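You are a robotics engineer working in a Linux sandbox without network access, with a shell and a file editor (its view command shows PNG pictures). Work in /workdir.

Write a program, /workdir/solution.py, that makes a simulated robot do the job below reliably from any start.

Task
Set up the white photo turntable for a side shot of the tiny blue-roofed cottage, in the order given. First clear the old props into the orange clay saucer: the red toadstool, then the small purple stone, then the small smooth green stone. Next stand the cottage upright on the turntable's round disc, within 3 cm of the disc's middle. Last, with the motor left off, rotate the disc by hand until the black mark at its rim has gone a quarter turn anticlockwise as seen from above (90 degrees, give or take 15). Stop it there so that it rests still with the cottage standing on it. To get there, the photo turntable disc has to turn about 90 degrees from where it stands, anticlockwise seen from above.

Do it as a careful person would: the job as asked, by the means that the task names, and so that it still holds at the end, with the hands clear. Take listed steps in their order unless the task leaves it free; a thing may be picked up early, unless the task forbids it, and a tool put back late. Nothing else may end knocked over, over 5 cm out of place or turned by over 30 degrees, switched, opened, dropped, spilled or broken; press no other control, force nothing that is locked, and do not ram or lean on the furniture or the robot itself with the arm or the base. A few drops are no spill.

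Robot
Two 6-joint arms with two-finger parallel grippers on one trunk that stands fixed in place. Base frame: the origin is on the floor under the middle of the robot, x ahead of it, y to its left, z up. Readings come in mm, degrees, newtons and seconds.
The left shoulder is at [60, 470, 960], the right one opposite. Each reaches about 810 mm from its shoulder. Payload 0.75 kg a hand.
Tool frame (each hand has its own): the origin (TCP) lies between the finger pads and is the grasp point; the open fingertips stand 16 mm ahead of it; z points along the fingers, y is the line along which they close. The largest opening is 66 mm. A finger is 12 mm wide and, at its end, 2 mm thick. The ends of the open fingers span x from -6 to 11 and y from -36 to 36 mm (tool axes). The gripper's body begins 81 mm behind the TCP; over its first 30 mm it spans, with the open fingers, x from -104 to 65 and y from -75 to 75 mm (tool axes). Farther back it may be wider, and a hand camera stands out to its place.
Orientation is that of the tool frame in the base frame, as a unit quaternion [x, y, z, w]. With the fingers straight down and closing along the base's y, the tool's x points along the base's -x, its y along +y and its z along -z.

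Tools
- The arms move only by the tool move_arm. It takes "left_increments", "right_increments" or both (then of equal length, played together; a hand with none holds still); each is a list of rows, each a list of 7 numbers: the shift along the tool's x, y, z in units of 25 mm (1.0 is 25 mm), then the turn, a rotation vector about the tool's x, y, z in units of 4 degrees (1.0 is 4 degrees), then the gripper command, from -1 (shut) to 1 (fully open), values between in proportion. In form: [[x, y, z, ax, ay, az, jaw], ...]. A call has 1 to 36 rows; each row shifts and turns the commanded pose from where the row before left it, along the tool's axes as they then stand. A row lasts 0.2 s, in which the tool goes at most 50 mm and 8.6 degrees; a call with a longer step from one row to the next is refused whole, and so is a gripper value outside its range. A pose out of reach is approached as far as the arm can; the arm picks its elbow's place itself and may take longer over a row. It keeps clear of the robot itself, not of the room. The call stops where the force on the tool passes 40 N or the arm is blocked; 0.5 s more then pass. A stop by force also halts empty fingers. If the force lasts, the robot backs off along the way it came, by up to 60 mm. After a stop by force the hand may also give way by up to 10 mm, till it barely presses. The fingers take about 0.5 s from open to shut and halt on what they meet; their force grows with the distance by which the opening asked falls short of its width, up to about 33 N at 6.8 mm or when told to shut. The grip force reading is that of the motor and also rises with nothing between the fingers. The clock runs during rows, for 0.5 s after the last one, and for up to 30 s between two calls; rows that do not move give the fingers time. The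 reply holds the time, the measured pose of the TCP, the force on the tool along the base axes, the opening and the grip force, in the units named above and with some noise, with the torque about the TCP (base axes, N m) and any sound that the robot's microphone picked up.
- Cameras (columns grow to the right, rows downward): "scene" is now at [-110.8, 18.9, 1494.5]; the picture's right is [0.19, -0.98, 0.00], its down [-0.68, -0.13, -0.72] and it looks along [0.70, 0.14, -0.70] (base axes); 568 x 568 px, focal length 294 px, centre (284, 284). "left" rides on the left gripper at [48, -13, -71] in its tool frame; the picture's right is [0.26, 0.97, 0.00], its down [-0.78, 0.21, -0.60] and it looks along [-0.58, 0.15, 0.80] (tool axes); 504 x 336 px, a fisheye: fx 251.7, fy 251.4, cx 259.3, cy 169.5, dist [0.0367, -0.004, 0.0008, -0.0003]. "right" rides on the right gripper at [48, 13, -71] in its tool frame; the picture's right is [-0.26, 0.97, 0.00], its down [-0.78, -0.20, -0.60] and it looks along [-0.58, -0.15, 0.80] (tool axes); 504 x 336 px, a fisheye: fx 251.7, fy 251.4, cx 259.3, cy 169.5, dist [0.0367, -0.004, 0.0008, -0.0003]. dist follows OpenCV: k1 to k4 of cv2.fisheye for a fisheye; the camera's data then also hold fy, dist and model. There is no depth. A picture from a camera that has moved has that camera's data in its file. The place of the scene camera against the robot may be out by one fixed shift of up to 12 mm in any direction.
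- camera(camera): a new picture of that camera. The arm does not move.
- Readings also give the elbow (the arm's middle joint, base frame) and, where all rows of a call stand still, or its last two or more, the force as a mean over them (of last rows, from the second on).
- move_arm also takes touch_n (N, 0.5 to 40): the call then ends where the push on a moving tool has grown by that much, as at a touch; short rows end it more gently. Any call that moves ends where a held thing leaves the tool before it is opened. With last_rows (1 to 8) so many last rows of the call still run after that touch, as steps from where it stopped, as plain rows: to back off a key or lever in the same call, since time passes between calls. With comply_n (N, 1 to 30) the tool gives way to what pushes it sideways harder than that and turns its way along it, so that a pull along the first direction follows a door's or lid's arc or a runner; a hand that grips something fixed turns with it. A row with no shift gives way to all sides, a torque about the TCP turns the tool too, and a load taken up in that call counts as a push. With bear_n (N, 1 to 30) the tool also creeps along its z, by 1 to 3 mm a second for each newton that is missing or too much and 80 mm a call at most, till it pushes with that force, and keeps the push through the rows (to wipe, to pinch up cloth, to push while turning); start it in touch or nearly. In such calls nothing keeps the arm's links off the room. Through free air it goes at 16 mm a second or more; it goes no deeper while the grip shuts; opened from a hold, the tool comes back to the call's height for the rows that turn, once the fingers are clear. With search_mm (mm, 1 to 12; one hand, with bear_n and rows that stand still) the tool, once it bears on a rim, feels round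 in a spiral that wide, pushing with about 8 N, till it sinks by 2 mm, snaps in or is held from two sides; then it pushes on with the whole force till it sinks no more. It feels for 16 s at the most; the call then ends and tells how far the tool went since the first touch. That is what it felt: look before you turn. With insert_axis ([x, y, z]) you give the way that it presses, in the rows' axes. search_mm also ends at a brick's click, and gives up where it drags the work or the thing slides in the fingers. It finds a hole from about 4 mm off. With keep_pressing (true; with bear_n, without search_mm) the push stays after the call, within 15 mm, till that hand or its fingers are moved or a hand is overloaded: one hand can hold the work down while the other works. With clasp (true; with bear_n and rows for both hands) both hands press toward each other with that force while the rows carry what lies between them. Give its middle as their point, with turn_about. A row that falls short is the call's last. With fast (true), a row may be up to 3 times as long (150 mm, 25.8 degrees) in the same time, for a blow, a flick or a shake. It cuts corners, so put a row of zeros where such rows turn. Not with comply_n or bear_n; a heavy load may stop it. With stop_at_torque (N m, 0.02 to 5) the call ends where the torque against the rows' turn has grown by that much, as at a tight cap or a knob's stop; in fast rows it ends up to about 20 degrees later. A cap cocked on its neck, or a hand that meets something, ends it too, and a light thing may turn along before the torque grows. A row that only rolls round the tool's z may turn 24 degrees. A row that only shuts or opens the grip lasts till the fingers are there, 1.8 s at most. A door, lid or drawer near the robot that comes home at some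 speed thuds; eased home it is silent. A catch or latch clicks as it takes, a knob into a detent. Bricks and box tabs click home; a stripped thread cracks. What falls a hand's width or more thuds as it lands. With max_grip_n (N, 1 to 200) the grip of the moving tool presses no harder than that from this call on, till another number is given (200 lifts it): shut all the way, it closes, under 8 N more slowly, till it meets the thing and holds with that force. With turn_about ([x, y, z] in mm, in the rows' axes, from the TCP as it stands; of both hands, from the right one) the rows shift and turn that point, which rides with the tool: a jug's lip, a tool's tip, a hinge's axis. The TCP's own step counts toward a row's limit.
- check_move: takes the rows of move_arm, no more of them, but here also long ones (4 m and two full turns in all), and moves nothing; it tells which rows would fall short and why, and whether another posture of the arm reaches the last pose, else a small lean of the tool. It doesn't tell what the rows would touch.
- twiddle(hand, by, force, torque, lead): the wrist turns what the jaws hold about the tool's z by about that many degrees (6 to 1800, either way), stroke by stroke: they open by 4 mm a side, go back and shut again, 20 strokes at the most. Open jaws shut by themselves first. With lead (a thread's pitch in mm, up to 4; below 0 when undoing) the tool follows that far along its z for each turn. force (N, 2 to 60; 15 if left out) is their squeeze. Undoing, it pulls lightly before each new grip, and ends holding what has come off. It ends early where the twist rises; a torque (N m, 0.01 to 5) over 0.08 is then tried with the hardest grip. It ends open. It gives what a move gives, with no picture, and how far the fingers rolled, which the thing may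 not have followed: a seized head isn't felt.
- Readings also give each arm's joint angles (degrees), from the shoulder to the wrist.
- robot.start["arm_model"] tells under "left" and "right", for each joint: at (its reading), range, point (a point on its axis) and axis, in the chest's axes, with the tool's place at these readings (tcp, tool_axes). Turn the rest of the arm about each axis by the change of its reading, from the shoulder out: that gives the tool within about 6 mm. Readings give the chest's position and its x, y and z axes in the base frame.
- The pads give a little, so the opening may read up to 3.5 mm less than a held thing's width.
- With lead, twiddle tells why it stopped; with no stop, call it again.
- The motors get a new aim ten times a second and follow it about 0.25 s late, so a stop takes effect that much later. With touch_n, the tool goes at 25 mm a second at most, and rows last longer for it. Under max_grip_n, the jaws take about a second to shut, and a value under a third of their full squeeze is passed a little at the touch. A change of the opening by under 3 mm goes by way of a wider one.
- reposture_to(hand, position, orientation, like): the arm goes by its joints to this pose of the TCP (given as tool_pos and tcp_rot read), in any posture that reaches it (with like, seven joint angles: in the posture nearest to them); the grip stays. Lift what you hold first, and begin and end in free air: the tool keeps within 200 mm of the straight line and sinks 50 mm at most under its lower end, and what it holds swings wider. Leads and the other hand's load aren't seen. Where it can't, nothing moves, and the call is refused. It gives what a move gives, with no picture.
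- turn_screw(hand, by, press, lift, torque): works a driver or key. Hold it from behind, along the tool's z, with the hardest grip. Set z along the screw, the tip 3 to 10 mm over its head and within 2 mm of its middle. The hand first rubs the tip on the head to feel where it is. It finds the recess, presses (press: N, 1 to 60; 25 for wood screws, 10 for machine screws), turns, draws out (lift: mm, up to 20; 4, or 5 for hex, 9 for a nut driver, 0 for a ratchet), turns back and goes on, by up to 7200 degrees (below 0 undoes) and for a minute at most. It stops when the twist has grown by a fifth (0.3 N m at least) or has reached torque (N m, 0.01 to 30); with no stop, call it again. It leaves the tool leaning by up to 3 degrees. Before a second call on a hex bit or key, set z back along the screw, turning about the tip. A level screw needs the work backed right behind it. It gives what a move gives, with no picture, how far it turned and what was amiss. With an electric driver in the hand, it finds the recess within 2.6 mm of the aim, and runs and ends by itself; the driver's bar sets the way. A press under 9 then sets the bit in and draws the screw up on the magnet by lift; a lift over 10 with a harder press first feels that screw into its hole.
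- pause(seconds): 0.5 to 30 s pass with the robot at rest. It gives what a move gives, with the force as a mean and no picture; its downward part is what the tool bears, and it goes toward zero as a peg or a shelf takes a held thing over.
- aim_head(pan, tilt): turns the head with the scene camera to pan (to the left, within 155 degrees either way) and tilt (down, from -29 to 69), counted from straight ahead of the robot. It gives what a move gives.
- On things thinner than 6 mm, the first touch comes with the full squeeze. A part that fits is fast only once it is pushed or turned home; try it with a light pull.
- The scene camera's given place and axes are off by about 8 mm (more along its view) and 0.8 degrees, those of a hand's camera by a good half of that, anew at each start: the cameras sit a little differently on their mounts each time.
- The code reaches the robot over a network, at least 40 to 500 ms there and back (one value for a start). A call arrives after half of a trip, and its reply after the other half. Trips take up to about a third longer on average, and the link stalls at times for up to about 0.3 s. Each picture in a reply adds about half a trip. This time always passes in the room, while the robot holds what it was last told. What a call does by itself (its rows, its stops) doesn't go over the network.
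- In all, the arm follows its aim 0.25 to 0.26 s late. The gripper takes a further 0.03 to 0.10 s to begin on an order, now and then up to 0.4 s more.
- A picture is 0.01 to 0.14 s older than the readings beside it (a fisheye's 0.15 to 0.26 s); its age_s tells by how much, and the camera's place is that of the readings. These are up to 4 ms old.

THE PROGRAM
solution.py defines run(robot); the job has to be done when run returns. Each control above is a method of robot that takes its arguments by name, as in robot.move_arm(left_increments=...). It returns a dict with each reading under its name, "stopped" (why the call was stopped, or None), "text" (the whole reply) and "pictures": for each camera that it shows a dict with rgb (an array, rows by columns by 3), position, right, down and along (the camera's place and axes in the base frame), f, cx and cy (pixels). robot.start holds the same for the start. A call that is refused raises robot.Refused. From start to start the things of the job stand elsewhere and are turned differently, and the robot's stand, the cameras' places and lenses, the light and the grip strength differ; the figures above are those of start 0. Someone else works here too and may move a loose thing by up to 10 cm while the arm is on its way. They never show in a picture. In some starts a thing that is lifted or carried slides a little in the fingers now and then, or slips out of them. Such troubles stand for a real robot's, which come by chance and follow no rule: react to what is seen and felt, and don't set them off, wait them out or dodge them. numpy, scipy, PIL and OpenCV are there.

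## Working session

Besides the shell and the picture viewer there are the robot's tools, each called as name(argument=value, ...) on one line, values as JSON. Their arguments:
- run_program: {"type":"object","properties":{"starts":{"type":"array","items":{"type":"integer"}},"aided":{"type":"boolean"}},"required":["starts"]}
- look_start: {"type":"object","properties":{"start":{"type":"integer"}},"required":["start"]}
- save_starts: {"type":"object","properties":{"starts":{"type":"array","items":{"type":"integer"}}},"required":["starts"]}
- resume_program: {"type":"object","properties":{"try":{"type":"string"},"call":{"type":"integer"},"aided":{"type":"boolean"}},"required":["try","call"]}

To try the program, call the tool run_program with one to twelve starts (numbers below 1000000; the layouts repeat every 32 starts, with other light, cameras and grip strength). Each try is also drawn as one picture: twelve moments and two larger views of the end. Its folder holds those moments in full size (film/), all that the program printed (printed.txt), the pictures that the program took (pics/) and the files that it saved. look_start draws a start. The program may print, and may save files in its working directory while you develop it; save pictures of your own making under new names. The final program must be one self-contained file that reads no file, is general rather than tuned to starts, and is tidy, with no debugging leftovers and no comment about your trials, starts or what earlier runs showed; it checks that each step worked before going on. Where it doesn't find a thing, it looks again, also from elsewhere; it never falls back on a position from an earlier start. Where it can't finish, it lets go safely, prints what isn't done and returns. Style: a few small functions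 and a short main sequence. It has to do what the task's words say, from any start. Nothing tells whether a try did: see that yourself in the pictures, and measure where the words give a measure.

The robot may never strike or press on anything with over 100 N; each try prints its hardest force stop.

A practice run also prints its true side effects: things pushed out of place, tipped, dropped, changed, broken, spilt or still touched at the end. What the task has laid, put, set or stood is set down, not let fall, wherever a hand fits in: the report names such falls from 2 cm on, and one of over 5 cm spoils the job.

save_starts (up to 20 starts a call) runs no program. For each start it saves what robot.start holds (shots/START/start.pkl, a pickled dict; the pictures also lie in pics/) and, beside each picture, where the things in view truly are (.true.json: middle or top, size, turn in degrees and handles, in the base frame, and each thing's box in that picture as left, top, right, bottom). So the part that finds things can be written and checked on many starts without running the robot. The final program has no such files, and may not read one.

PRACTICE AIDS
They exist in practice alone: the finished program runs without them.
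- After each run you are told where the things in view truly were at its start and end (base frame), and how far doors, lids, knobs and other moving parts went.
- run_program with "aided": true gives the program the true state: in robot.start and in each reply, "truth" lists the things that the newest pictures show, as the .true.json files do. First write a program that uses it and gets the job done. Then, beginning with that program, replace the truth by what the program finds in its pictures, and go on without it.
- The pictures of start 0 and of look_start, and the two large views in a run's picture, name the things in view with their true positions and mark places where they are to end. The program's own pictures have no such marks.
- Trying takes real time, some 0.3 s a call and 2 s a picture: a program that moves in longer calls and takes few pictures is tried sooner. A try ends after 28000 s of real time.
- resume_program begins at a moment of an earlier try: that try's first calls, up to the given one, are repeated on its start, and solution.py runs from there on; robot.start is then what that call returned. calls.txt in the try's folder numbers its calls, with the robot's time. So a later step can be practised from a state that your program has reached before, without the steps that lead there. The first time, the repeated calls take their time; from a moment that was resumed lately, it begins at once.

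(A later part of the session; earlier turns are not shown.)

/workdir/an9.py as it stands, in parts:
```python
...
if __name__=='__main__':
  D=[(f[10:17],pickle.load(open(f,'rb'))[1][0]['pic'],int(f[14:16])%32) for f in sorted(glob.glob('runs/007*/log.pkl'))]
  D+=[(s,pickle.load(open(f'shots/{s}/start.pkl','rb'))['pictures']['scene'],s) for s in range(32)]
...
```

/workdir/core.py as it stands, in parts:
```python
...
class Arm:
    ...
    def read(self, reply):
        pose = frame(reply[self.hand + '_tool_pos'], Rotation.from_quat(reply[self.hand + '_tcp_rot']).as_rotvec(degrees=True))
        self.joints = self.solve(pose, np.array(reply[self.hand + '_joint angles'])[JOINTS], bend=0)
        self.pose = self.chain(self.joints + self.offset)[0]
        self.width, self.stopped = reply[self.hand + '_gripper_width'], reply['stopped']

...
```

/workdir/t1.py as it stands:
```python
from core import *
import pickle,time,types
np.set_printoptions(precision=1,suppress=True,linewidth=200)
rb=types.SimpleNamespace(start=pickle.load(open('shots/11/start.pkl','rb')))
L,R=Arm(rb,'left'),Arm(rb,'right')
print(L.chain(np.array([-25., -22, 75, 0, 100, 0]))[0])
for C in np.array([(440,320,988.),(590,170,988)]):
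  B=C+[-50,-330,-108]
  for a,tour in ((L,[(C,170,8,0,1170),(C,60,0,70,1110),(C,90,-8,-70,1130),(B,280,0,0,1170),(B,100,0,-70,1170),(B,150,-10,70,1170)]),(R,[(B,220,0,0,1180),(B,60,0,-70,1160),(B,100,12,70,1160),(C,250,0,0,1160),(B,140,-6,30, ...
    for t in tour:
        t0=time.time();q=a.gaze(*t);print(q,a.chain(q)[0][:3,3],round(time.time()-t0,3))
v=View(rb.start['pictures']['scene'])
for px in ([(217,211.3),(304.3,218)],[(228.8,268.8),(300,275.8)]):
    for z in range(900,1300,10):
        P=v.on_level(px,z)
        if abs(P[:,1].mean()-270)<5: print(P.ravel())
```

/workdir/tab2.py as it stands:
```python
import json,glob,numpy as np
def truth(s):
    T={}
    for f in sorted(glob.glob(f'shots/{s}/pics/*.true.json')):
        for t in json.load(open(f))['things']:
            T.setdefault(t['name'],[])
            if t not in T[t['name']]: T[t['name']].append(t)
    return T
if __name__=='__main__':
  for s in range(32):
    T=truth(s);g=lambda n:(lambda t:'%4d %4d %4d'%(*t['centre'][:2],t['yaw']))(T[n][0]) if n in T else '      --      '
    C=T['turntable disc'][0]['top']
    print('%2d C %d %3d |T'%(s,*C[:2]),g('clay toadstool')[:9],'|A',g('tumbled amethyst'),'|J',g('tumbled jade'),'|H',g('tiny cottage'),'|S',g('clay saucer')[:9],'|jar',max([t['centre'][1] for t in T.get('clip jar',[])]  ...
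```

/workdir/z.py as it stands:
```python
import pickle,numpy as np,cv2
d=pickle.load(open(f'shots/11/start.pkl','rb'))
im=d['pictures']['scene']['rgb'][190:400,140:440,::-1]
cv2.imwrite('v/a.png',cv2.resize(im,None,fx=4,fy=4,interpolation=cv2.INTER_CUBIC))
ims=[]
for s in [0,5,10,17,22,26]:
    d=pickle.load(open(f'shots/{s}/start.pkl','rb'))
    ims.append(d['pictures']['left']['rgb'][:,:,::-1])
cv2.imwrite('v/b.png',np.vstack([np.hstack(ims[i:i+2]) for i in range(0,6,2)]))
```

View /workdir/v/a.png

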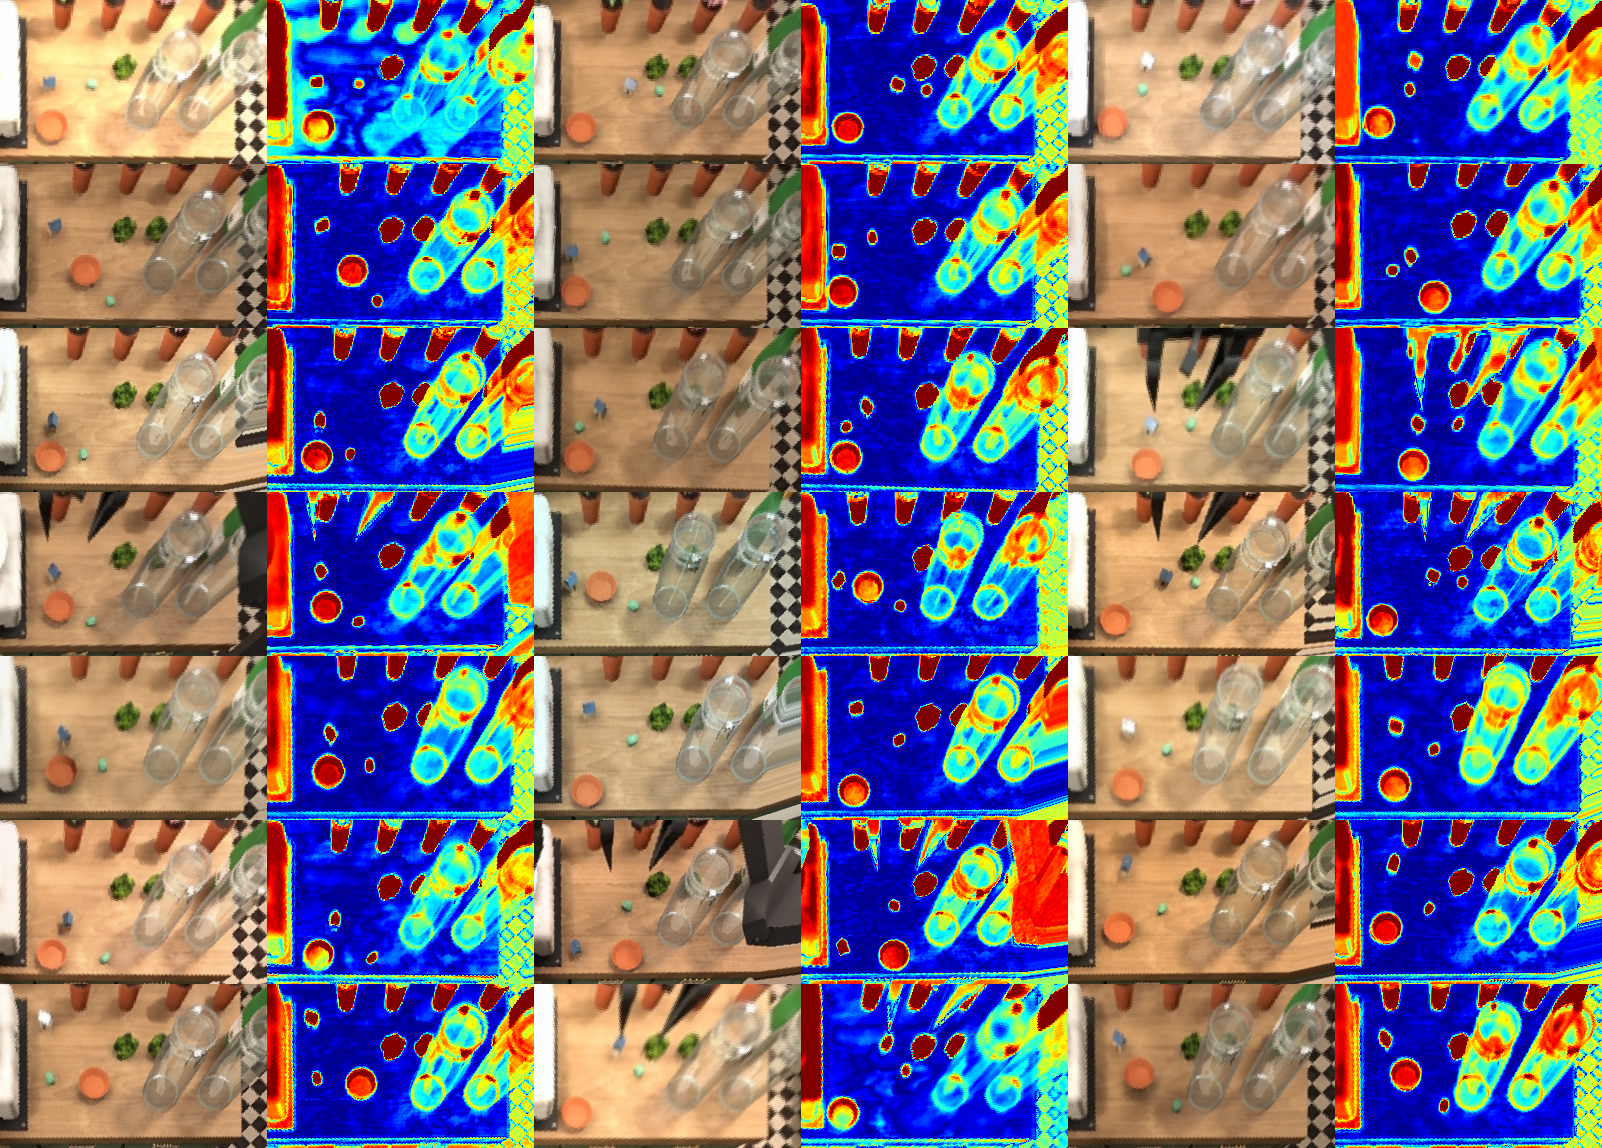

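```bash
cd /workdir && mkdir -p old && mv an[1-7].py t1.py z.py old/ && cat > p1.py <<'E'
"""Clear the photo turntable into the saucer, stand the cottage on it and turn the disc a quarter.

Lengths are in mm, angles in degrees, poses are 4 x 4 matrices in the robot's base frame.
"""
import cv2
import numpy as np
from scipy.optimize import least_squares
from scipy.spatial import ConvexHull, cKDTree
from scipy.spatial.transform import Rotation

BENCH, SAUCER_FLOOR, HOUSING, DISC = LEVELS = 880.0, 884.0, 972.0, 988.0
DISC_RADIUS, HOUSING_HALF = 125, 150
X, Y, Z = np.eye(3)


class Failure(Exception):
    """A step that cannot be finished."""


# ---------------------------------------------------------------- geometry

def frame(shift=(0, 0, 0), turn=(0, 0, 0)):
    pose = np.eye(4)
    pose[:3, :3] = cv2.Rodrigues(np.radians(turn))[0]
    pose[:3, 3] = shift
    return pose


def turn_of(pose):
    return Rotation.from_matrix(pose[:3, :3]).as_rotvec(degrees=True)


def carry(pose, points):
    return np.asarray(points) @ pose[:3, :3].T + pose[:3, 3]


def bearing(vector):
    return np.degrees(np.arctan2(vector[1], vector[0]))


def toward(angle):
    angle = np.radians(angle)
    return np.stack([np.cos(angle), np.sin(angle), 0 * angle], axis=-1)


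def wrap(angle, period=360):
    return (angle + period / 2) % period - period / 2


def apart(a, b):
    """Level distance between two poses."""
    return np.linalg.norm(a[:2, 3] - b[:2, 3])


def grid(*axes):
    return np.stack(np.meshgrid(*axes, indexing='ij'), axis=-1).reshape(-1, len(axes)).astype(float)


def rings(*circles):
    return np.vstack([radius * toward(np.arange(0, 360, 12)) + z * Z for radius, z in circles])


def pebble(*size):
    return rings(*[(np.cos(a), 1 + np.sin(a)) for a in np.linspace(-1.2, 1.2, 7)]) * size / 2


# ---------------------------------------------------------------- things

class Thing:
    """shape: points of its coloured part. tint: score of log(R/G), log(B/G), over 1 where it is
    surely that colour. tips: height of the fingertips over its foot in a grip."""

    def __init__(self, name, shape, tint, tips=0, yaws=(0, 60, 120)):
        self.name, self.shape, self.tint, self.tips, self.yaws = name, shape, tint, tips, yaws
        self.middle = shape.mean(axis=0)


TOADSTOOL = Thing('red toadstool', rings((13.5, 16), (12.5, 21), (9.5, 25.5), (5, 28.5)),
                  lambda r, b: np.minimum(r + 1.1 * b - 0.08, r - b - 0.2) / 0.2, tips=7, yaws=(0,))
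PURPLE = Thing('purple stone', pebble(29, 21, 17), lambda r, b: np.minimum(r + 0.02, b - 0.06) / 0.1, tips=1)
GREEN = Thing('green stone', pebble(33, 26, 18), lambda r, b: np.minimum(-r - 0.02, 0.27 - abs(b + 0.3)) / 0.12, tips=1)
COTTAGE = Thing('cottage', np.vstack([grid((-18, 18), (-14.7, 14.7), [19]), grid((-18, 18), [0], [33])]),
                lambda r, b: np.minimum(b + 0.15, 0.12 - r) / 0.22, tips=8)
SAUCER = Thing('saucer', rings((46, 18), (40, 9), (34, 0)), lambda r, b: np.minimum(r - 0.35, -b - 0.15) / 0.16, yaws=(0,))
PROPS = TOADSTOOL, PURPLE, GREEN
THINGS = (SAUCER, COTTAGE) + PROPS


# ---------------------------------------------------------------- seeing

class View:
    """A picture with its camera."""

    def __init__(self, picture):
        self.pose = frame(picture['position'])
        self.pose[:3, :3] = np.column_stack([picture[key] for key in ('right', 'down', 'along')])
        self.focal = np.array([picture['f'], picture.get('fy', picture['f'])])
        self.centre = np.array([picture['cx'], picture['cy']])
        self.lens = np.append(picture['dist'][::-1], 1) if 'dist' in picture else None
        rgb = cv2.GaussianBlur(picture['rgb'].astype(np.float32), (0, 0), 0.7)
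        r, g, b = cv2.split(np.log(rgb + 8))
        self.red, self.blue, self.light = r - g, b - g, rgb.max(axis=2)
        self.size = np.array(self.light.shape[::-1])

    def pixels(self, points):
        local = (np.asarray(points) - self.pose[:3, 3]) @ self.pose[:3, :3]
        side = np.linalg.norm(local[..., :2], axis=-1, keepdims=True) + 1e-9
        angle = np.minimum(np.arctan2(side, local[..., 2:]), 1.5)
        radius = np.tan(angle) if self.lens is None else angle * np.polyval(self.lens, angle ** 2)
        return local[..., :2] / side * radius * self.focal + self.centre

    def on_level(self, pixel, z):
        offset = (pixel - self.centre) / self.focal
        radius = np.linalg.norm(offset) + 1e-9
        angle = np.arctan(radius)
        for _ in range(0 if self.lens is None else 6):
            angle = radius / np.polyval(self.lens, angle ** 2)
        ray = self.pose[:3, :3] @ np.append(offset / radius * np.sin(angle), np.cos(angle))
        return self.pose[:3, 3] + ray * (z - self.pose[2, 3]) / min(ray[2], -1e-3)

    def sample(self, image, points):
        at = np.clip(np.rint(self.pixels(points)), 0, self.size - 1).astype(int)
        return image[at[..., 1], at[..., 0]]


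def find_turntable(view):
    """The turntable's pose on the floor plan, from its white housing on the black plate."""
    along = np.arange(-130, 131, 20)
    parts = [(grid(along[::3], along[::3], [HOUSING]), 1)]
    for size, z, weight in (151, 22, 0.5), (164, 6, -1), (176, 6, -1), (185, 0, 1):
        parts.append((np.vstack([grid([-size], along, [BENCH + z]), grid(along, [-size], [BENCH + z])]), weight))
    light, best = np.log(view.light + 20), frame()
    for steps in (grid(range(300, 750, 8), range(-200, 600, 8), [0]),
                  grid(range(-14, 15, 2), range(-14, 15, 2), range(-8, 9))):
        poses = [best @ frame((x, y, 0), yaw * Z) for x, y, yaw in steps]
        scores = sum(weight * view.sample(light, [carry(pose, points) for pose in poses]).mean(axis=1)
                     for points, weight in parts)
        best = poses[scores.argmax()]
    return best if scores.max() > 3.8 else None


def outlines(view, thing):
    """Convex outlines of the patches in the thing's colour, cut from loosely to strictly."""
    tint = thing.tint(view.red, view.blue)
    lit = (view.light > 70) | (tint > 1) & (view.light > 25)
    for least in 0, 0.5, 1, 1.4:
        mask = ((tint > least) & lit).astype(np.uint8)
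        for patch in cv2.findContours(mask, cv2.RETR_LIST, cv2.CHAIN_APPROX_SIMPLE)[0]:
            if cv2.contourArea(patch, True) < -8:
                filled = cv2.fillConvexPoly(np.zeros_like(mask), cv2.convexHull(patch), 1)
                if np.percentile(tint[filled > 0], 80) > 0.9:
                    yield cv2.findContours(filled, cv2.RETR_LIST, cv2.CHAIN_APPROX_NONE)[0][0][:, 0]


def fit_outline(view, shape, edge, start):
    """Shift and turn a shape from the start pose till it fills the outline: (misfit in pixels, pose)."""
    def pose(x):
        return frame(start[:3, 3] + (x[0], x[1], 0), x[2] * Z) @ frame(turn=turn_of(start))

    def misfit(x):
        sides = ConvexHull(view.pixels(carry(pose(x), shape)), qhull_options='QJ').equations
        return np.append((edge @ sides[:, :2].T + sides[:, 2]).max(axis=1) + 0.5 - x[3], 2 * x[3])

    fit = least_squares(misfit, np.ones(4), loss='cauchy', f_scale=1.5, ftol=1e-3, diff_step=1e-3, x_scale=(1, 1, 5, 1))
    return np.abs(fit.fun[:-1]).mean() + 0.3 * abs(fit.x[3]), pose(fit.x)


def matches(view, thing, level_at):
    """Poses of the thing that explain a patch, each with a doubt that is under 1 for a good match."""
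    for edge in outlines(view, thing):
        inside = edge[((edge > 1) & (edge < view.size - 2)).all(axis=1)]
        for level in LEVELS:
            foot = view.on_level(edge.mean(axis=0), level + thing.middle[2]) - thing.middle
            if level_at(foot, thing) != level or len(inside) < 0.55 * len(edge):
                continue
            area = ConvexHull(view.pixels(thing.shape + foot)).volume
            if 0.35 < cv2.contourArea(edge) / area < 1.7:
                for yaw in thing.yaws:
                    misfit, pose = fit_outline(view, thing.shape, inside[::len(inside) // 90 + 1], frame(foot, yaw * Z))
                    yield misfit / (0.45 + 0.035 * np.sqrt(area)), pose


def find(view, thing, level_at):
    doubt, pose = min(matches(view, thing, level_at), key=lambda match: match[0], default=(1, None))
    return pose if doubt < 1 else None
E
cat > t2.py <<'E'
from p1 import *
import pickle,glob,time
from tab2 import truth
N={TOADSTOOL:'clay toadstool',PURPLE:'tumbled amethyst',GREEN:'tumbled jade',COTTAGE:'tiny cottage',SAUCER:'clay saucer'}
def lv(P):
    def level_at(p,thing):
        x,y,_=carry(np.linalg.inv(P),p)
        if max(abs(x),abs(y))<150: return DISC if np.hypot(x,y)<125 else HOUSING
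        return BENCH if -215<x<190 and -650<y<-150 else None
    return level_at
np.set_printoptions(precision=1,suppress=True,linewidth=200)
if __name__=='__main__':
  S={}
  def ev(tag,v,P,T,vis,tol):
    for t in THINGS:
        M=list(matches(v,t,lv(P)));c=np.array(T[N[t]][0]['centre'][:2])
        good=[m for m in M if np.linalg.norm(m[1][:2,3]-c)<tol];bad=[m for m in M if np.linalg.norm(m[1][:2,3]-c)>=tol]
        g=min(good,key=lambda m:m[0],default=(9,None));b=min(bad,key=lambda m:m[0],default=(9,None))
        if b[0]<1.3: print('FALSE',tag,t.name,round(b[0],2),round(g[0],2),b[1][:3,3]-P[:3,3])
        if N[t] in vis: S.setdefault((tag[-1] if tag[-1] in('scene','tour') else 'close' if tag[-1]==N[t] else 'other',t.name),[]).append(g[0])
        if tag[-1]==N[t] and t is COTTAGE and g[0]<9: print(tag,round(g[0],2),g[1][:2,3]-c,wrap(turn_of(g[1])[2]-T[N[t]][0]['yaw'],180).round())
  for f in sorted(glob.glob('runs/007*/log.pkl')):
    st,log=pickle.load(open(f,'rb'));cal=pickle.load(open(f.replace('log','cal'),'rb'));T=truth(int(f[14:16])%32);t0=time.time()
    for i,e in enumerate(log):
        v=View(e['pic']);v.pose=cal[i][0]
        if i==0:
            P=find_turntable(v);print('table',P[:2,3]-T['turntable disc'][0]['top'][:2],[find(v,t,lv(P))[:2,3]-T[N[t]][0]['centre'][:2] for t in (PURPLE,SAUCER)])
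        ev((f[14:16],i,e['tag']),v,P,T,[t['name'] for t in e['truth'] if 'box' in t],20)
    print('time',time.time()-t0)
  for s in range(32):
    v=View(pickle.load(open(f'shots/{s}/start.pkl','rb'))['pictures']['scene']);ev((s,'scene'),v,find_turntable(v),truth(s),N.values(),45)
  for k in sorted(S): print(k,len(S[k]),(np.array(S[k])<1).sum(),np.percentile(S[k],[25,50,75,90]).round(2).tolist())
E
python t2.py
```

```text
table [14. 10.] [array([ 1.8, 10. ]), array([4.3, 6.7])]
('26', 20, 'tiny cottage') 0.16 [4.6 9.5] 2.0
('26', 21, 'tiny cottage') 0.58 [4.1 8.1] 1.0
time 10.961358070373535
table [12.  0.] [array([-0.1, -2.9]), array([-2. , -0.9])]
('37', 20, 'tiny cottage') 0.22 [-1.1  0.7] -0.0
('37', 21, 'tiny cottage') 1.18 [-2.6  2.8] 1.0
time 11.762837886810303
table [8. 0.] [array([-4.5,  2.2]), array([-4.3,  2.9])]
('48', 20, 'tiny cottage') 0.17 [-0.3  4.1] 0.0
('48', 21, 'tiny cottage') 1.21 [-0.5  7.6] 0.0
FALSE ('48', 22, 'clay saucer') red toadstool 0.76 0.42 [ 77.6 138.3 972. ]
time 10.415586471557617
table [18.  2.] [array([5.2, 0. ]), array([3.8, 1.3])]
('53', 20, 'tiny cottage') 0.23 [4.6 1.7] 0.0
time 11.710005044937134
table [22.  0.] [array([12.1,  1.4]), array([9.5, 2.6])]
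FALSE ('61', 17, 'tour') cottage 1.23 0.39 [  -5.8 -203.1  880. ]
('61', 20, 'tiny cottage') 0.15 [14.2  6.2] 1.0
('61', 21, 'tiny cottage') 0.54 [13.9  7. ] 2.0
FALSE ('61', 22, 'clay saucer') purple stone 0.87 1.16 [-13.1 139.6 972. ]
FALSE ('61', 23, 'clay saucer') purple stone 0.64 9 [-38.7  87.6 988. ]
time 11.203782081604004
table [14. -4.] [array([ 4.6, -3.9]), array([-3.1, -3.8])]
FALSE ('62', 12, 'tumbled amethyst') saucer 1.23 9 [ 114.8 -266.   880. ]
FALSE ('62', 18, 'tumbled jade') purple stone 0.54 0.29 [ 45.9 146.6 972. ]
('62', 20, 'tiny cottage') 0.19 [-0.6 -2.3] -0.0
('62', 21, 'tiny cottage') 0.2 [-0.7 -1.8] -0.0
time 10.930649757385254
FALSE (23, 'scene') red toadstool 0.29 9 [-100.5   21.1  988. ]
FALSE (23, 'scene') purple stone 0.28 9 [-48.1   8.2 988. ]
('scene', 'cottage') 32 24 [0.49, 0.54, 2.86, 9.0]
('scene', 'green stone') 32 32 [0.3, 0.33, 0.38, 0.47]
('scene', 'purple stone') 32 29 [0.29, 0.34, 0.4, 0.45]
('scene', 'red toadstool') 32 31 [0.34, 0.37, 0.44, 0.53]
('scene', 'saucer') 32 31 [0.24, 0.26, 0.3, 0.34]
```

```bash
cd /workdir && python - <<'E'
from t2 import *
ims=[];im2=[]
for f in sorted(glob.glob('runs/007*/log.pkl')):
    st,log=pickle.load(open(f,'rb'));cal=pickle.load(open(f.replace('log','cal'),'rb'));T=truth(int(f[14:16])%32)
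    e=log[21];v=View(e['pic']);v.pose=cal[21][0];u=v.pixels(T['tiny cottage'][0]['centre'])
    t=COTTAGE.tint(v.red,v.blue);lit=(v.light>70)|(t>1)&(v.light>25)
    col=np.array([(0,0,0),(255,0,0),(255,255,0),(0,255,0),(0,255,255),(0,0,255)],np.uint8)[np.digitize(t,[-.35,0,.5,1,1.4])];col[~lit]//=3
    ims.append(cv2.resize(cv2.getRectSubPix(col,(130,130),tuple(map(float,u.round()))),None,fx=2,fy=2))
    if len(im2)<3:
      i=[0,3,0][len(im2)] if f[14:16] in('37','53','61') else None
      if i is None: continue
      v=View(log[i]['pic']);v.pose=cal[i][0];C=np.array(T['turntable disc'][0]['top'])*[1,1,0];P=frame(C)
      C[:2]+=find(v,PURPLE,lv(P))[:2,3]-T['tumbled amethyst'][0]['centre'][:2]
      G=(grid(range(260,-260,-1),range(260,-260,-1),[BENCH+4])+C).reshape(520,520,3)
      im=cv2.remap(log[i]['pic']['rgb'][...,::-1].copy(),v.pixels(G).astype(np.float32),None,cv2.INTER_CUBIC)
      for s in (150,180): cv2.rectangle(im,(260-s,260-s),(260+s,260+s),(0,255,0),1)
      for p in rings((125,DISC)): q=v.on_level(v.pixels(p+C),BENCH+4)-C;cv2.circle(im,(int(260-q[1]),int(260-q[0])),1,(0,0,255),-1)
      im2.append(im)
cv2.imwrite('v/a.png',np.vstack([np.hstack(ims),np.hstack(im2)]))
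E
```

```text
(no output)
```

View /workdir/v/a.png

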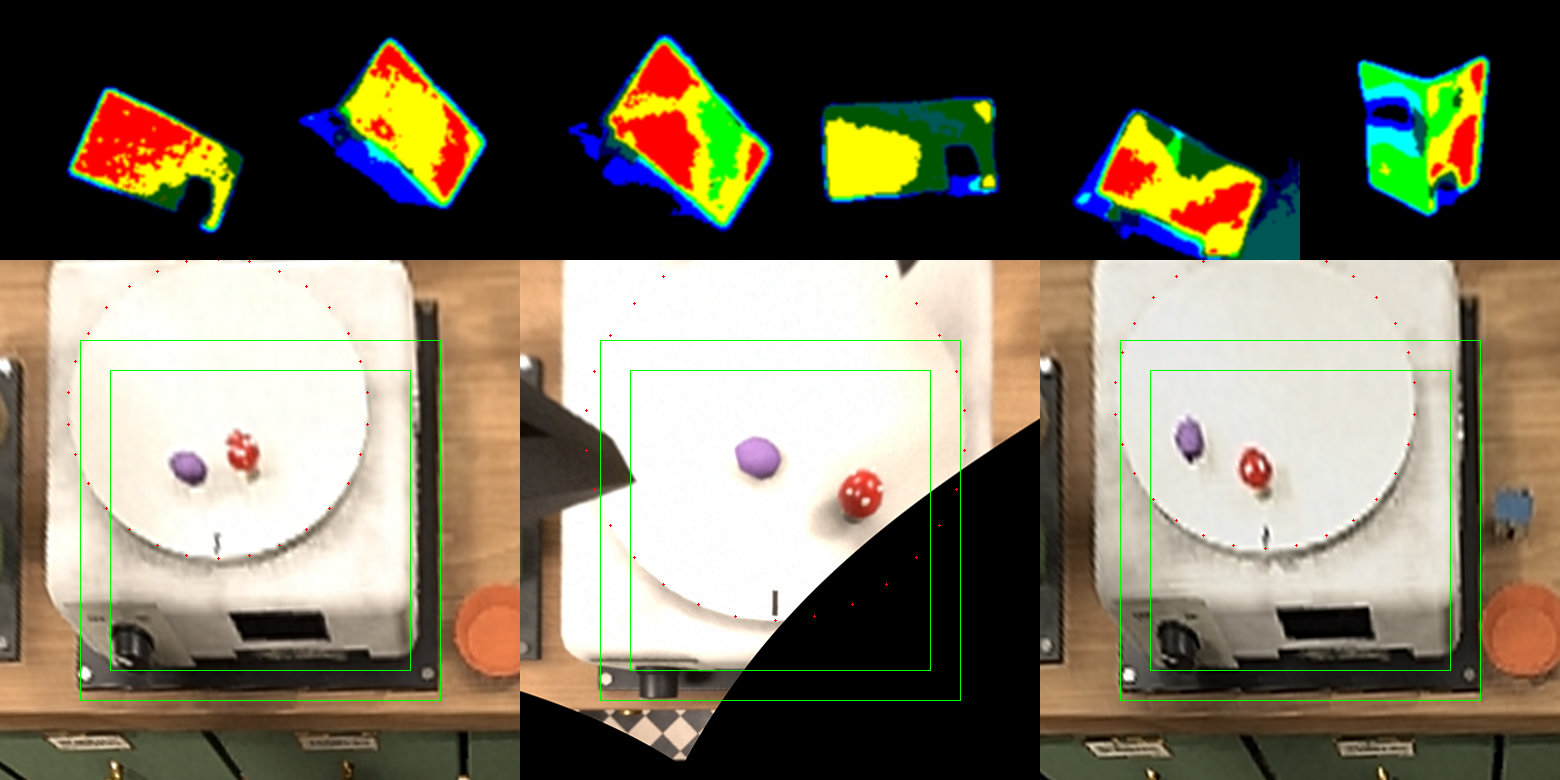

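```bash
cd /workdir && python - <<'E'
import re
s=open('p1.py').read()
s=s.replace("""grid([-size], along, [BENCH + z]), grid(along, [-size], [BENCH + z])""","""grid([11 - size], along, [BENCH + z]), grid(along, [-size], [BENCH + z])""")
s=s.replace("""    lit = (view.light > 70) | (tint > 1) & (view.light > 25)
    for least in 0, 0.5, 1, 1.4:
        mask = ((tint > least) & lit).astype(np.uint8)
""","""    for least, dimmest in (0, 70), (0.5, 70), (0.6, 25), (1, 25), (1.4, 25):
        mask = ((tint > least) & (view.light > np.where(tint > 1, 25, dimmest))).astype(np.uint8)
""")
s=s.replace("""            if level_at(foot, thing) != level or len(inside) < 0.55 * len(edge):
                continue
            area = ConvexHull(view.pixels(thing.shape + foot)).volume
            if 0.35 < cv2.contourArea(edge) / area < 1.7:
                for yaw in thing.yaws:
                    misfit, pose = fit_outline(view, thing.shape, inside[::len(inside) // 90 + 1], frame(foot, yaw * Z))
                    yield misfit / (0.45 + 0.035 * np.sqrt(area)), pose
""","""            sight = foot - view.pose[:3, 3]
            if level_at(foot, thing) != level or len(inside) < 0.55 * len(edge) or sight[2] > -0.4 * np.linalg.norm(sight):
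                continue
            area = ConvexHull(view.pixels(thing.shape + foot)).volume
            guesses = [(thing.shape, yaw, 0) for yaw in thing.yaws]
            if thing is COTTAGE:  # the far slope of the glossy roof may mirror the bench
                guesses += [(thing.shape[thing.shape[:, 1] >= 0], bearing(sight) + yaw, 0.15) for yaw in (60, 120)]
            for shape, yaw, doubt in guesses if 0.35 < cv2.contourArea(edge) / area < 1.7 else ():
                misfit, pose = fit_outline(view, shape, inside[::len(inside) // 90 + 1], frame(foot, yaw * Z))
                yield doubt + misfit / (0.45 + 0.035 * np.sqrt(area)), pose
""")
open('p1.py','w').write(s)
s=open('t2.py').read().replace(" if 'box' in t]","]");open('t2.py','w').write(s)
E
python t2.py; python - <<'E'
import pickle,glob,numpy as np
np.set_printoptions(precision=2,suppress=True,linewidth=200)
D=[];L=[]
for f in sorted(glob.glob('/workdir/runs/007*/log.pkl')):
    st,log=pickle.load(open(f,'rb'))
    for a,b in zip(log,log[1:]):
        if a['h']==b['h']!='scene' and a['tag']==b['tag']: D.append(b['q']-a['q']);L.append(b['aim']-b['q'])
D=np.array(D);L=np.array(L)
for j in range(6): print(j,'forth',np.percentile(L[D[:,j]>1,j],[5,25,50,75,95]),'back',np.percentile(L[D[:,j]<-1,j],[5,25,50,75,95]))
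E
```

```text
table [4. 8.] [array([ 1.8, 10. ]), array([4.3, 6.7])]
('26', 20, 'tiny cottage') 0.16 [4.6 9.5] 2.0
('26', 21, 'tiny cottage') 0.42 [5.4 8.7] 1.0
time 14.308970928192139
table [ 2. -2.] [array([-0.1, -2.9]), array([-2.9, -0.9])]
('37', 20, 'tiny cottage') 0.22 [-1.1  0.7] -0.0
('37', 21, 'tiny cottage') 0.4 [-0.2  0.3] -1.0
time 15.19560718536377
table [-2.  0.] [array([-4.5,  2.2]), array([-4.3,  2.9])]
FALSE ('48', 19, 'tumbled jade') cottage 1.13 0.39 [  85.7 -320.6  880. ]
('48', 20, 'tiny cottage') 0.16 [-0.3  4.1] 0.0
('48', 21, 'tiny cottage') 0.4 [1.5 4.3] 0.0
time 15.303142786026001
table [6. 2.] [array([5.2, 0. ]), array([3.8, 1.3])]
('53', 20, 'tiny cottage') 0.23 [4.6 1.7] 0.0
('53', 21, 'tiny cottage') 1.68 [ 9.9 -0.5] -16.0
time 15.782442808151245
table [12.  2.] [array([12.1,  1.4]), array([9.5, 2.6])]
FALSE ('61', 17, 'tour') cottage 1.23 0.39 [   4.2 -205.1  880. ]
('61', 20, 'tiny cottage') 0.15 [14.2  6.2] 1.0
('61', 21, 'tiny cottage') 0.52 [15.7  6.4] 2.0
time 16.640348196029663
table [ 2. -4.] [array([ 4.6, -3.9]), array([-3.1, -3.8])]
('62', 20, 'tiny cottage') 0.19 [-0.6 -2.3] -0.0
('62', 21, 'tiny cottage') 0.2 [-0.7 -1.8] -0.0
time 16.235296964645386
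FALSE (23, 'scene') red toadstool 0.29 9 [-90.5  19.1 988. ]
FALSE (23, 'scene') purple stone 0.28 9 [-38.1   6.2 988. ]
('close', 'cottage') 12 11 [0.18, 0.23, 0.41, 0.51]
('close', 'green stone') 12 12 [0.38, 0.49, 0.61, 0.68]
('close', 'purple stone') 18 16 [0.31, 0.35, 0.39, 3.01]
('close', 'red toadstool') 18 18 [0.17, 0.19, 0.23, 0.26]
('close', 'saucer') 12 12 [0.08, 0.08, 0.09, 0.12]
('other', 'cottage') 60 29 [0.43, 1.28, 9.0, 9.0]
('other', 'green stone') 60 28 [0.43, 9.0, 9.0, 9.0]
('other', 'purple stone') 54 11 [9.0, 9.0, 9.0, 9.0]
('other', 'red toadstool') 54 10 [9.0, 9.0, 9.0, 9.0]
('other', 'saucer') 60 4 [9.0, 9.0, 9.0, 9.0]
('scene', 'cottage') 44 32 [0.46, 0.54, 9.0, 9.0]
('scene', 'green stone') 44 43 [0.29, 0.32, 0.37, 0.46]
('scene', 'purple stone') 44 41 [0.29, 0.3, 0.36, 0.41]
('scene', 'red toadstool') 44 43 [0.32, 0.35, 0.43, 0.56]
('scene', 'saucer') 44 43 [0.23, 0.25, 0.3, 0.37]
('tour', 'cottage') 66 48 [0.39, 0.5, 9.0, 9.0]
('tour', 'green stone') 66 54 [0.31, 0.36, 0.42, 9.0]
('tour', 'purple stone') 66 45 [0.28, 0.33, 9.0, 9.0]
('tour', 'red toadstool') 66 46 [0.25, 0.31, 9.0, 9.0]
('tour', 'saucer') 66 46 [0.16, 0.24, 7.44, 9.0]
0 forth [-0.06  0.07  0.12  0.17  0.27] back [-0.32 -0.21 -0.17 -0.13 -0.07]
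1 forth [-0.65 -0.29 -0.19 -0.05  0.09] back [-2.7  -1.99 -1.67 -1.41 -1.09]
2 forth [-0.6  -0.24 -0.06  0.14  0.43] back [-1.07 -0.9  -0.78 -0.65 -0.28]
3 forth [-0.06  0.04  0.11  0.22  0.41] back [-0.86 -0.36 -0.18 -0.09  0.07]
4 forth [-0.25  0.03  0.13  0.27  0.39] back [-0.66 -0.38 -0.23 -0.04  0.19]
5 forth [-0.11  0.06  0.18  0.28  0.64] back [-0.47 -0.27 -0.14 -0.04  0.14]
```

```bash
cd /workdir && python - <<'E'
from t2 import *
np.set_printoptions(precision=2)
R=[]
for s in range(32):
    v=View(pickle.load(open(f'shots/{s}/start.pkl','rb'))['pictures']['scene']);C=np.array(truth(s)['turntable disc'][0]['top'])*[1,1,0]
    G=grid(range(-150,150,10),range(-450,-220,10),[BENCH])+C;W=grid([-150],range(-120,50,5),range(915,960,5))+C
    R.append([np.median(v.sample(i,g)) for g in (G,W) for i in (v.red,v.blue,v.light)])
R=np.array(R);print(np.percentile(R,[0,10,50,90,100],axis=0));print(np.corrcoef(R.T)[0,3],np.corrcoef(R.T)[1,4])
for f in sorted(glob.glob('runs/007*/log.pkl')):
    st,log=pickle.load(open(f,'rb'));C=np.array(truth(int(f[14:16])%32)['turntable disc'][0]['top'])*[1,1,0];G=grid(range(-150,150,10),range(-450,-220,10),[BENCH])+C
    print(*[np.array([np.median(v.sample(i,G)) for i in (v.red,v.blue)]) for v in [View(log[k]['pic']) for k in (0,4,5,6,13,14,15)]])
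E
```

```text
[[  0.13  -0.42 168.72  -0.06  -0.19  73.02]
 [  0.19  -0.39 182.23   0.01  -0.17  91.38]
 [  0.26  -0.35 205.54   0.09  -0.12 131.73]
 [  0.3   -0.31 248.18   0.13  -0.06 187.77]
 [  0.32  -0.28 253.81   0.16  -0.03 253.96]]
0.773366382528265 0.8398017789952061
[ 0.11 -0.38] [ 0.27 -0.34] [ 0.28 -0.36] [ 0.28 -0.36] [ 0.28 -0.39] [ 0.28 -0.39] [ 0.28 -0.39]
[ 0.27 -0.35] [ 0.3  -0.33] [ 0.29 -0.34] [ 0.29 -0.34] [ 0.25 -0.34] [ 0.25 -0.34] [ 0.25 -0.34]
[ 0.2  -0.26] [ 0.25 -0.32] [ 0.24 -0.32] [ 0.25 -0.34] [ 0.23 -0.3 ] [ 0.23 -0.3 ] [ 0.23 -0.31]
[ 0.27 -0.36] [ 0.29 -0.33] [ 0.28 -0.34] [ 0.28 -0.34] [ 0.3 -0.4] [ 0.3  -0.39] [ 0.3  -0.39]
[ 0.24 -0.35] [ 0.27 -0.32] [ 0.26 -0.33] [ 0.26 -0.33] [ 0.22 -0.33] [ 0.22 -0.33] [ 0.23 -0.34]
[ 0.29 -0.35] [ 0.3  -0.37] [ 0.29 -0.37] [ 0.3  -0.38] [ 0.23 -0.33] [ 0.26 -0.34] [ 0.29 -0.34]
```

```bash
cd /workdir && python - <<'E'
s=open('p1.py').read()
s=s.replace("(0, 70), (0.5, 70), (0.6, 25), (1, 25), (1.4, 25)","(0, 70), (0.5, 70), (0.2, 20), (0.6, 20), (1, 20), (1.4, 20)").replace("np.where(tint > 1, 25, dimmest)","np.where(tint > 1, 20, dimmest)")
s+='''

def find_clutter(view, table, loose):
    """Points filling all that stands on the bench: upright columns that hide the wood from the camera."""
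    wood = carry(table, grid(range(-150, 150, 10), range(-450, -220, 10), [BENCH]))
    red, blue = (abs(tint - np.median(view.sample(tint, wood))) for tint in (view.red, view.blue))
    hidden = ((blue > 0.07) | (red > 0.2)).astype(np.uint8)
    for points in loose:
        outline = cv2.convexHull(np.rint(view.pixels(points)).astype(np.int32))
        for thickness in -1, 5:
            cv2.drawContours(hidden, [outline], 0, 0, thickness)
    hidden = cv2.morphologyEx(hidden, cv2.MORPH_CLOSE, np.ones((5, 5)))
    feet = carry(table, grid(range(-170, 260, 8), range(-800, -200, 8), [BENCH]))
    columns = feet[:, None] + np.arange(0, 181, 10)[:, None] * Z
    return columns[np.cumprod(view.sample(hidden, columns), axis=1) > 0]
'''
open('p1.py','w').write(s)
E
cat > t3.py <<'E'
from t2 import *
D=[(f[10:17],pickle.load(open(f,'rb'))[1][0]['pic'],int(f[14:16])%32) for f in sorted(glob.glob('runs/007*/log.pkl'))]
D+=[(s,pickle.load(open(f'shots/{s}/start.pkl','rb'))['pictures']['scene'],s) for s in range(32)]
ims=[]
for n,p,s in D[:36]:
    v=View(p);P=find_turntable(v);T=truth(s);C=np.array(T['turntable disc'][0]['top'])*[1,1,0]
    loose=[]
    for t in THINGS:
        q=find(v,t,lv(P))
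        if q is not None: loose.append(carry(q,np.vstack([t.shape,t.shape*[1,1,0]])))
    c=carry(np.linalg.inv(P),find_clutter(v,P,loose));H=np.zeros((56,76))
    np.maximum.at(H,(np.rint((262-c[:,0])/8).astype(int),np.rint((-200-c[:,1])/8).astype(int)),c[:,2]-BENCH)
    im=cv2.applyColorMap(cv2.resize((H*1.4).astype(np.uint8),None,fx=3,fy=3,interpolation=0),cv2.COLORMAP_JET)
    for j in T.get('clip jar',[]):
        q=j['centre']-C;cv2.circle(im,(int((-200-q[1])*3/8+1),int((262-q[0])*3/8+1)),20,(255,255,255),1)
    cv2.putText(im,str(n),(3,160),0,.4,(255,255,255));ims.append(im)
cv2.imwrite('v/a.png',np.vstack([np.hstack(ims[i:i+6]) for i in range(0,36,6)]))
E
python t3.py
```

```text
(no output)
```

View /workdir/v/a.png

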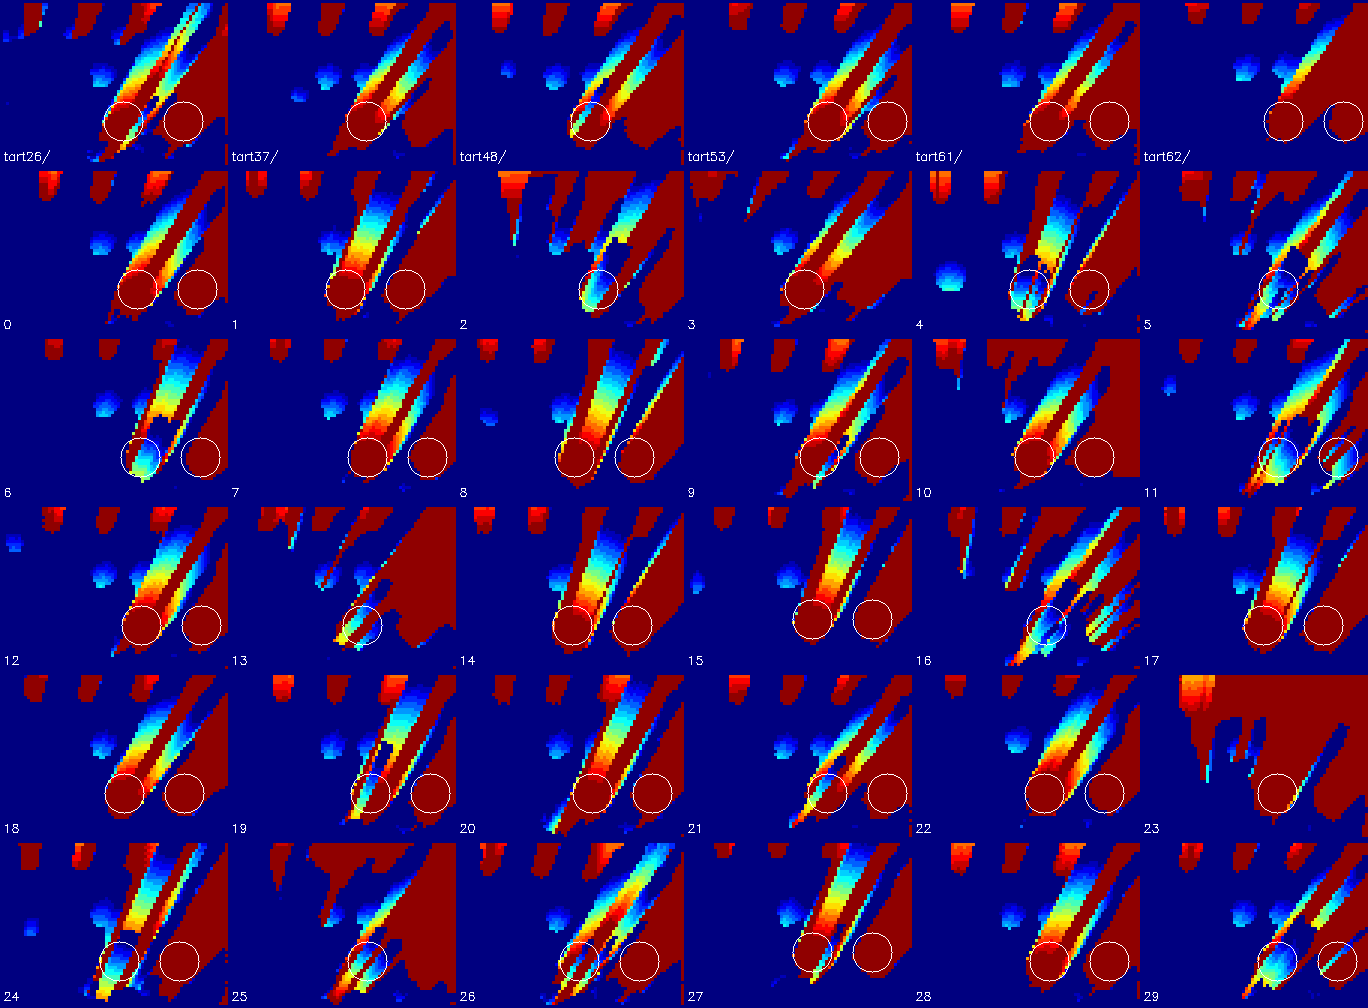

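```bash
cd /workdir && python - <<'E'
s=open('p1.py').read()
a=s.index('def find_turntable');b=s.index('def outlines')
s=s[:a]+'''    def contrast(self, image, template, poses):
        """How well a template of (points, weight) parts suits the image at each pose."""
        return sum(weight * self.sample(image, [carry(pose, points) for pose in poses]).mean(axis=1)
                   for points, weight in template)


def find_turntable(view):
    """The turntable's pose on the floor plan, from its white housing on the black plate."""
    along = np.arange(-130, 131, 20)
    template = [(grid(along[::3], along[::3], [HOUSING]), 1)]
    for size, z, weight in (151, BENCH + 22, 0.5), (164, BENCH + 6, -1), (176, BENCH + 6, -1), (185, BENCH, 1):
        template.append((np.vstack([grid([11 - size], along, [z]), grid(along, [-size], [z])]), weight))
    best = frame()
    for steps in (grid(range(300, 750, 8), range(-200, 600, 8), [0]),
                  grid(range(-14, 15, 2), range(-14, 15, 2), range(-8, 9))):
        poses = [best @ frame((x, y, 0), yaw * Z) for x, y, yaw in steps]
        scores = view.contrast(np.log(view.light + 20), template, poses)
        best = poses[scores.argmax()]
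    return best if scores.max() > 3.8 else None


def find_jars(view, table):
    """Points filling the glass jars, whose outlines are greyer than the wood."""
    def outline(radius):
        sides = grid([0], (-radius, radius), range(10, 140, 10))
        arc = toward(np.arange(-80, 81, 10))
        return np.vstack([sides, -radius * arc, (radius - 8) * arc + 170 * Z])

    feet = carry(table, grid(range(-150, 100, 5), range(-800, -250, 5), [BENCH]))
    poses = [frame(foot, bearing(foot - view.pose[:3, 3]) * Z) for foot in feet]
    scores = view.contrast(np.clip(view.blue, -0.42, -0.12), [(outline(49), 1), (outline(61), -1)], poses)
    jar = rings(*grid((18, 36, 55), range(0, 181, 10)))
    for _ in range(3):
        foot = feet[scores.argmax()]
        yield foot, scores.max()
        scores[np.linalg.norm(feet - foot, axis=1) < 150] = 0


'''+s[b:]
s=s.replace("        return image[at[..., 1], at[..., 0]]\n\n\n","        return image[at[..., 1], at[..., 0]]\n\n")
open('p1.py','w').write(s)
E
cat > t4.py <<'E'
from t2 import *
D=[(f[10:17],pickle.load(open(f,'rb'))[1][0]['pic'],int(f[14:16])%32) for f in sorted(glob.glob('runs/007*/log.pkl'))]
D+=[(s,pickle.load(open(f'shots/{s}/start.pkl','rb'))['pictures']['scene'],s) for s in range(32)]
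for n,p,s in D:
    v=View(p);P=find_turntable(v);T=truth(s);C=np.array(T['turntable disc'][0]['top'])*[1,1,0]
    print(n,max([j['centre'][1] for j in T.get('clip jar',[])] or [0])-C[1],*['(%d %d %.3f)'%(*carry(np.linalg.inv(P),f)[:2],sc) for f,sc in find_jars(v,P)])
E
python t4.py
```

```text
tart26/ -526.0 (-60 -530 0.087) (-70 -680 0.076) (95 -769 0.035)
tart37/ -567.0 (-60 -560 0.091) (-65 -715 0.090) (45 -370 0.028)
tart48/ -556.0 (-65 -550 0.095) (-70 -705 0.081) (25 -355 0.034)
tart53/ -581.0 (-65 -574 0.121) (-65 -735 0.078) (85 -694 0.026)
tart61/ -565.0 (-65 -715 0.091) (-65 -555 0.087) (85 -665 0.037)
tart62/ -580.0 (-40 -600 0.087) (-30 -780 0.066) (15 -355 0.027)
0 -564.0 (-65 -560 0.144) (-65 -715 0.095) (90 -675 0.038)
1 -510.0 (-60 -515 0.116) (-65 -670 0.108) (85 -790 0.035)
2 -577.0 (-60 -580 0.092) (-29 -770 0.061) (15 -365 0.036)
3 -519.0 (5 -739 0.078) (-55 -515 0.068) (30 -300 0.032)
4 -511.0 (-65 -505 0.120) (-70 -665 0.103) (79 -560 0.050)
5 -567.0 (-65 -565 0.084) (-70 -724 0.050) (55 -384 0.040)
6 -573.0 (-45 -590 0.105) (-55 -750 0.078) (95 -645 0.034)
7 -569.0 (-50 -580 0.125) (-50 -740 0.091) (90 -640 0.029)
8 -514.0 (-55 -530 0.126) (-70 -685 0.114) (95 -575 0.039)
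9 -558.0 (-65 -550 0.097) (-70 -705 0.081) (-140 -330 0.036)
10 -524.0 (-55 -520 0.127) (-50 -680 0.084) (90 -625 0.033)
11 -566.0 (-45 -575 0.096) (-50 -735 0.072) (-70 -295 0.022)
12 -575.0 (-50 -585 0.114) (-50 -745 0.084) (-45 -280 0.024)
13 -556.0 (-50 -555 0.066) (10 -790 0.046) (70 -305 0.031)
14 -508.0 (-60 -510 0.146) (-65 -670 0.134) (49 -799 0.038)
15 -540.0 (-39 -545 0.090) (-35 -710 0.084) (-145 -274 0.020)
16 -556.0 (0 -600 0.075) (35 -360 0.045) (20 -770 0.044)
17 -526.0 (-65 -530 0.183) (-70 -690 0.157) (94 -780 0.035)
18 -528.0 (-60 -530 0.107) (-60 -685 0.089) (-125 -335 0.025)
19 -577.0 (-60 -585 0.125) (-65 -740 0.095) (85 -645 0.033)
20 -560.0 (-60 -560 0.144) (-60 -720 0.117) (-5 -395 0.024)
21 -581.0 (-60 -575 0.088) (-60 -730 0.083) (45 -385 0.023)
22 -550.0 (-40 -565 0.112) (-50 -720 0.092) (-140 -450 0.033)
23 -564.0 (-65 -710 0.091) (-60 -555 0.076) (-10 -315 0.051)
24 -515.0 (-60 -515 0.080) (-65 -675 0.067) (45 -320 0.029)
25 -569.0 (-65 -570 0.087) (-60 -730 0.071) (95 -440 0.031)
26 -526.0 (-75 -520 0.093) (-80 -675 0.079) (90 -655 0.042)
27 -540.0 (-30 -550 0.094) (-35 -710 0.080) (-140 -295 0.023)
28 -565.0 (-65 -554 0.150) (-69 -710 0.100) (69 -624 0.029)
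29 -565.0 (-55 -570 0.095) (-60 -730 0.075) (85 -690 0.030)
30 -580.0 (-50 -575 0.087) (-50 -735 0.075) (90 -675 0.031)
31 -170.0 (-50 -580 0.062) (-40 -745 0.053) (40 -340 0.050)
```

```bash
cd /workdir && cat > t5.py <<'E'
from t2 import *
D=[(f[10:17],pickle.load(open(f,'rb'))[1][0]['pic'],int(f[14:16])%32) for f in sorted(glob.glob('runs/007*/log.pkl'))]
D+=[(s,pickle.load(open(f'shots/{s}/start.pkl','rb'))['pictures']['scene'],s) for s in range(31) if s not in (23,16,13)]
A=[];B=[]
for n,p,s in D:
    v=View(p);P=find_turntable(v);T=truth(s);C=np.array(T['turntable disc'][0]['top'])*[1,1,0]
    j=max(T['clip jar'],key=lambda j:j['centre'][1])['centre'];g=find(v,GREEN,lv(P))
    if g is None: continue
    f=np.r_[j[:2]+g[:2,3]-T['tumbled jade'][0]['centre'][:2],BENCH];F=frame(f,bearing(f-v.pose[:3,3])*Z)
    G=carry(F,grid([0],range(100,-100,-1),range(280,-100,-1))).reshape(200,380,3).transpose(1,0,2)
    w=carry(P,grid(range(-150,150,10),range(-450,-220,10),[BENCH]))
    A.append(v.sample(v.blue,G)-np.median(v.sample(v.blue,w)));B.append(np.median(v.sample(v.red,w))-v.sample(v.red,G))
cm=lambda a:cv2.applyColorMap(np.clip(a*900+30,0,255).astype(np.uint8),cv2.COLORMAP_JET)
cv2.imwrite('v/a.png',np.vstack([np.hstack([cm(np.median(M,0))]+[cm(a) for a in M[:6]]) for M in (A,B)]))
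E
python t5.py
```

```text
(no output)
```

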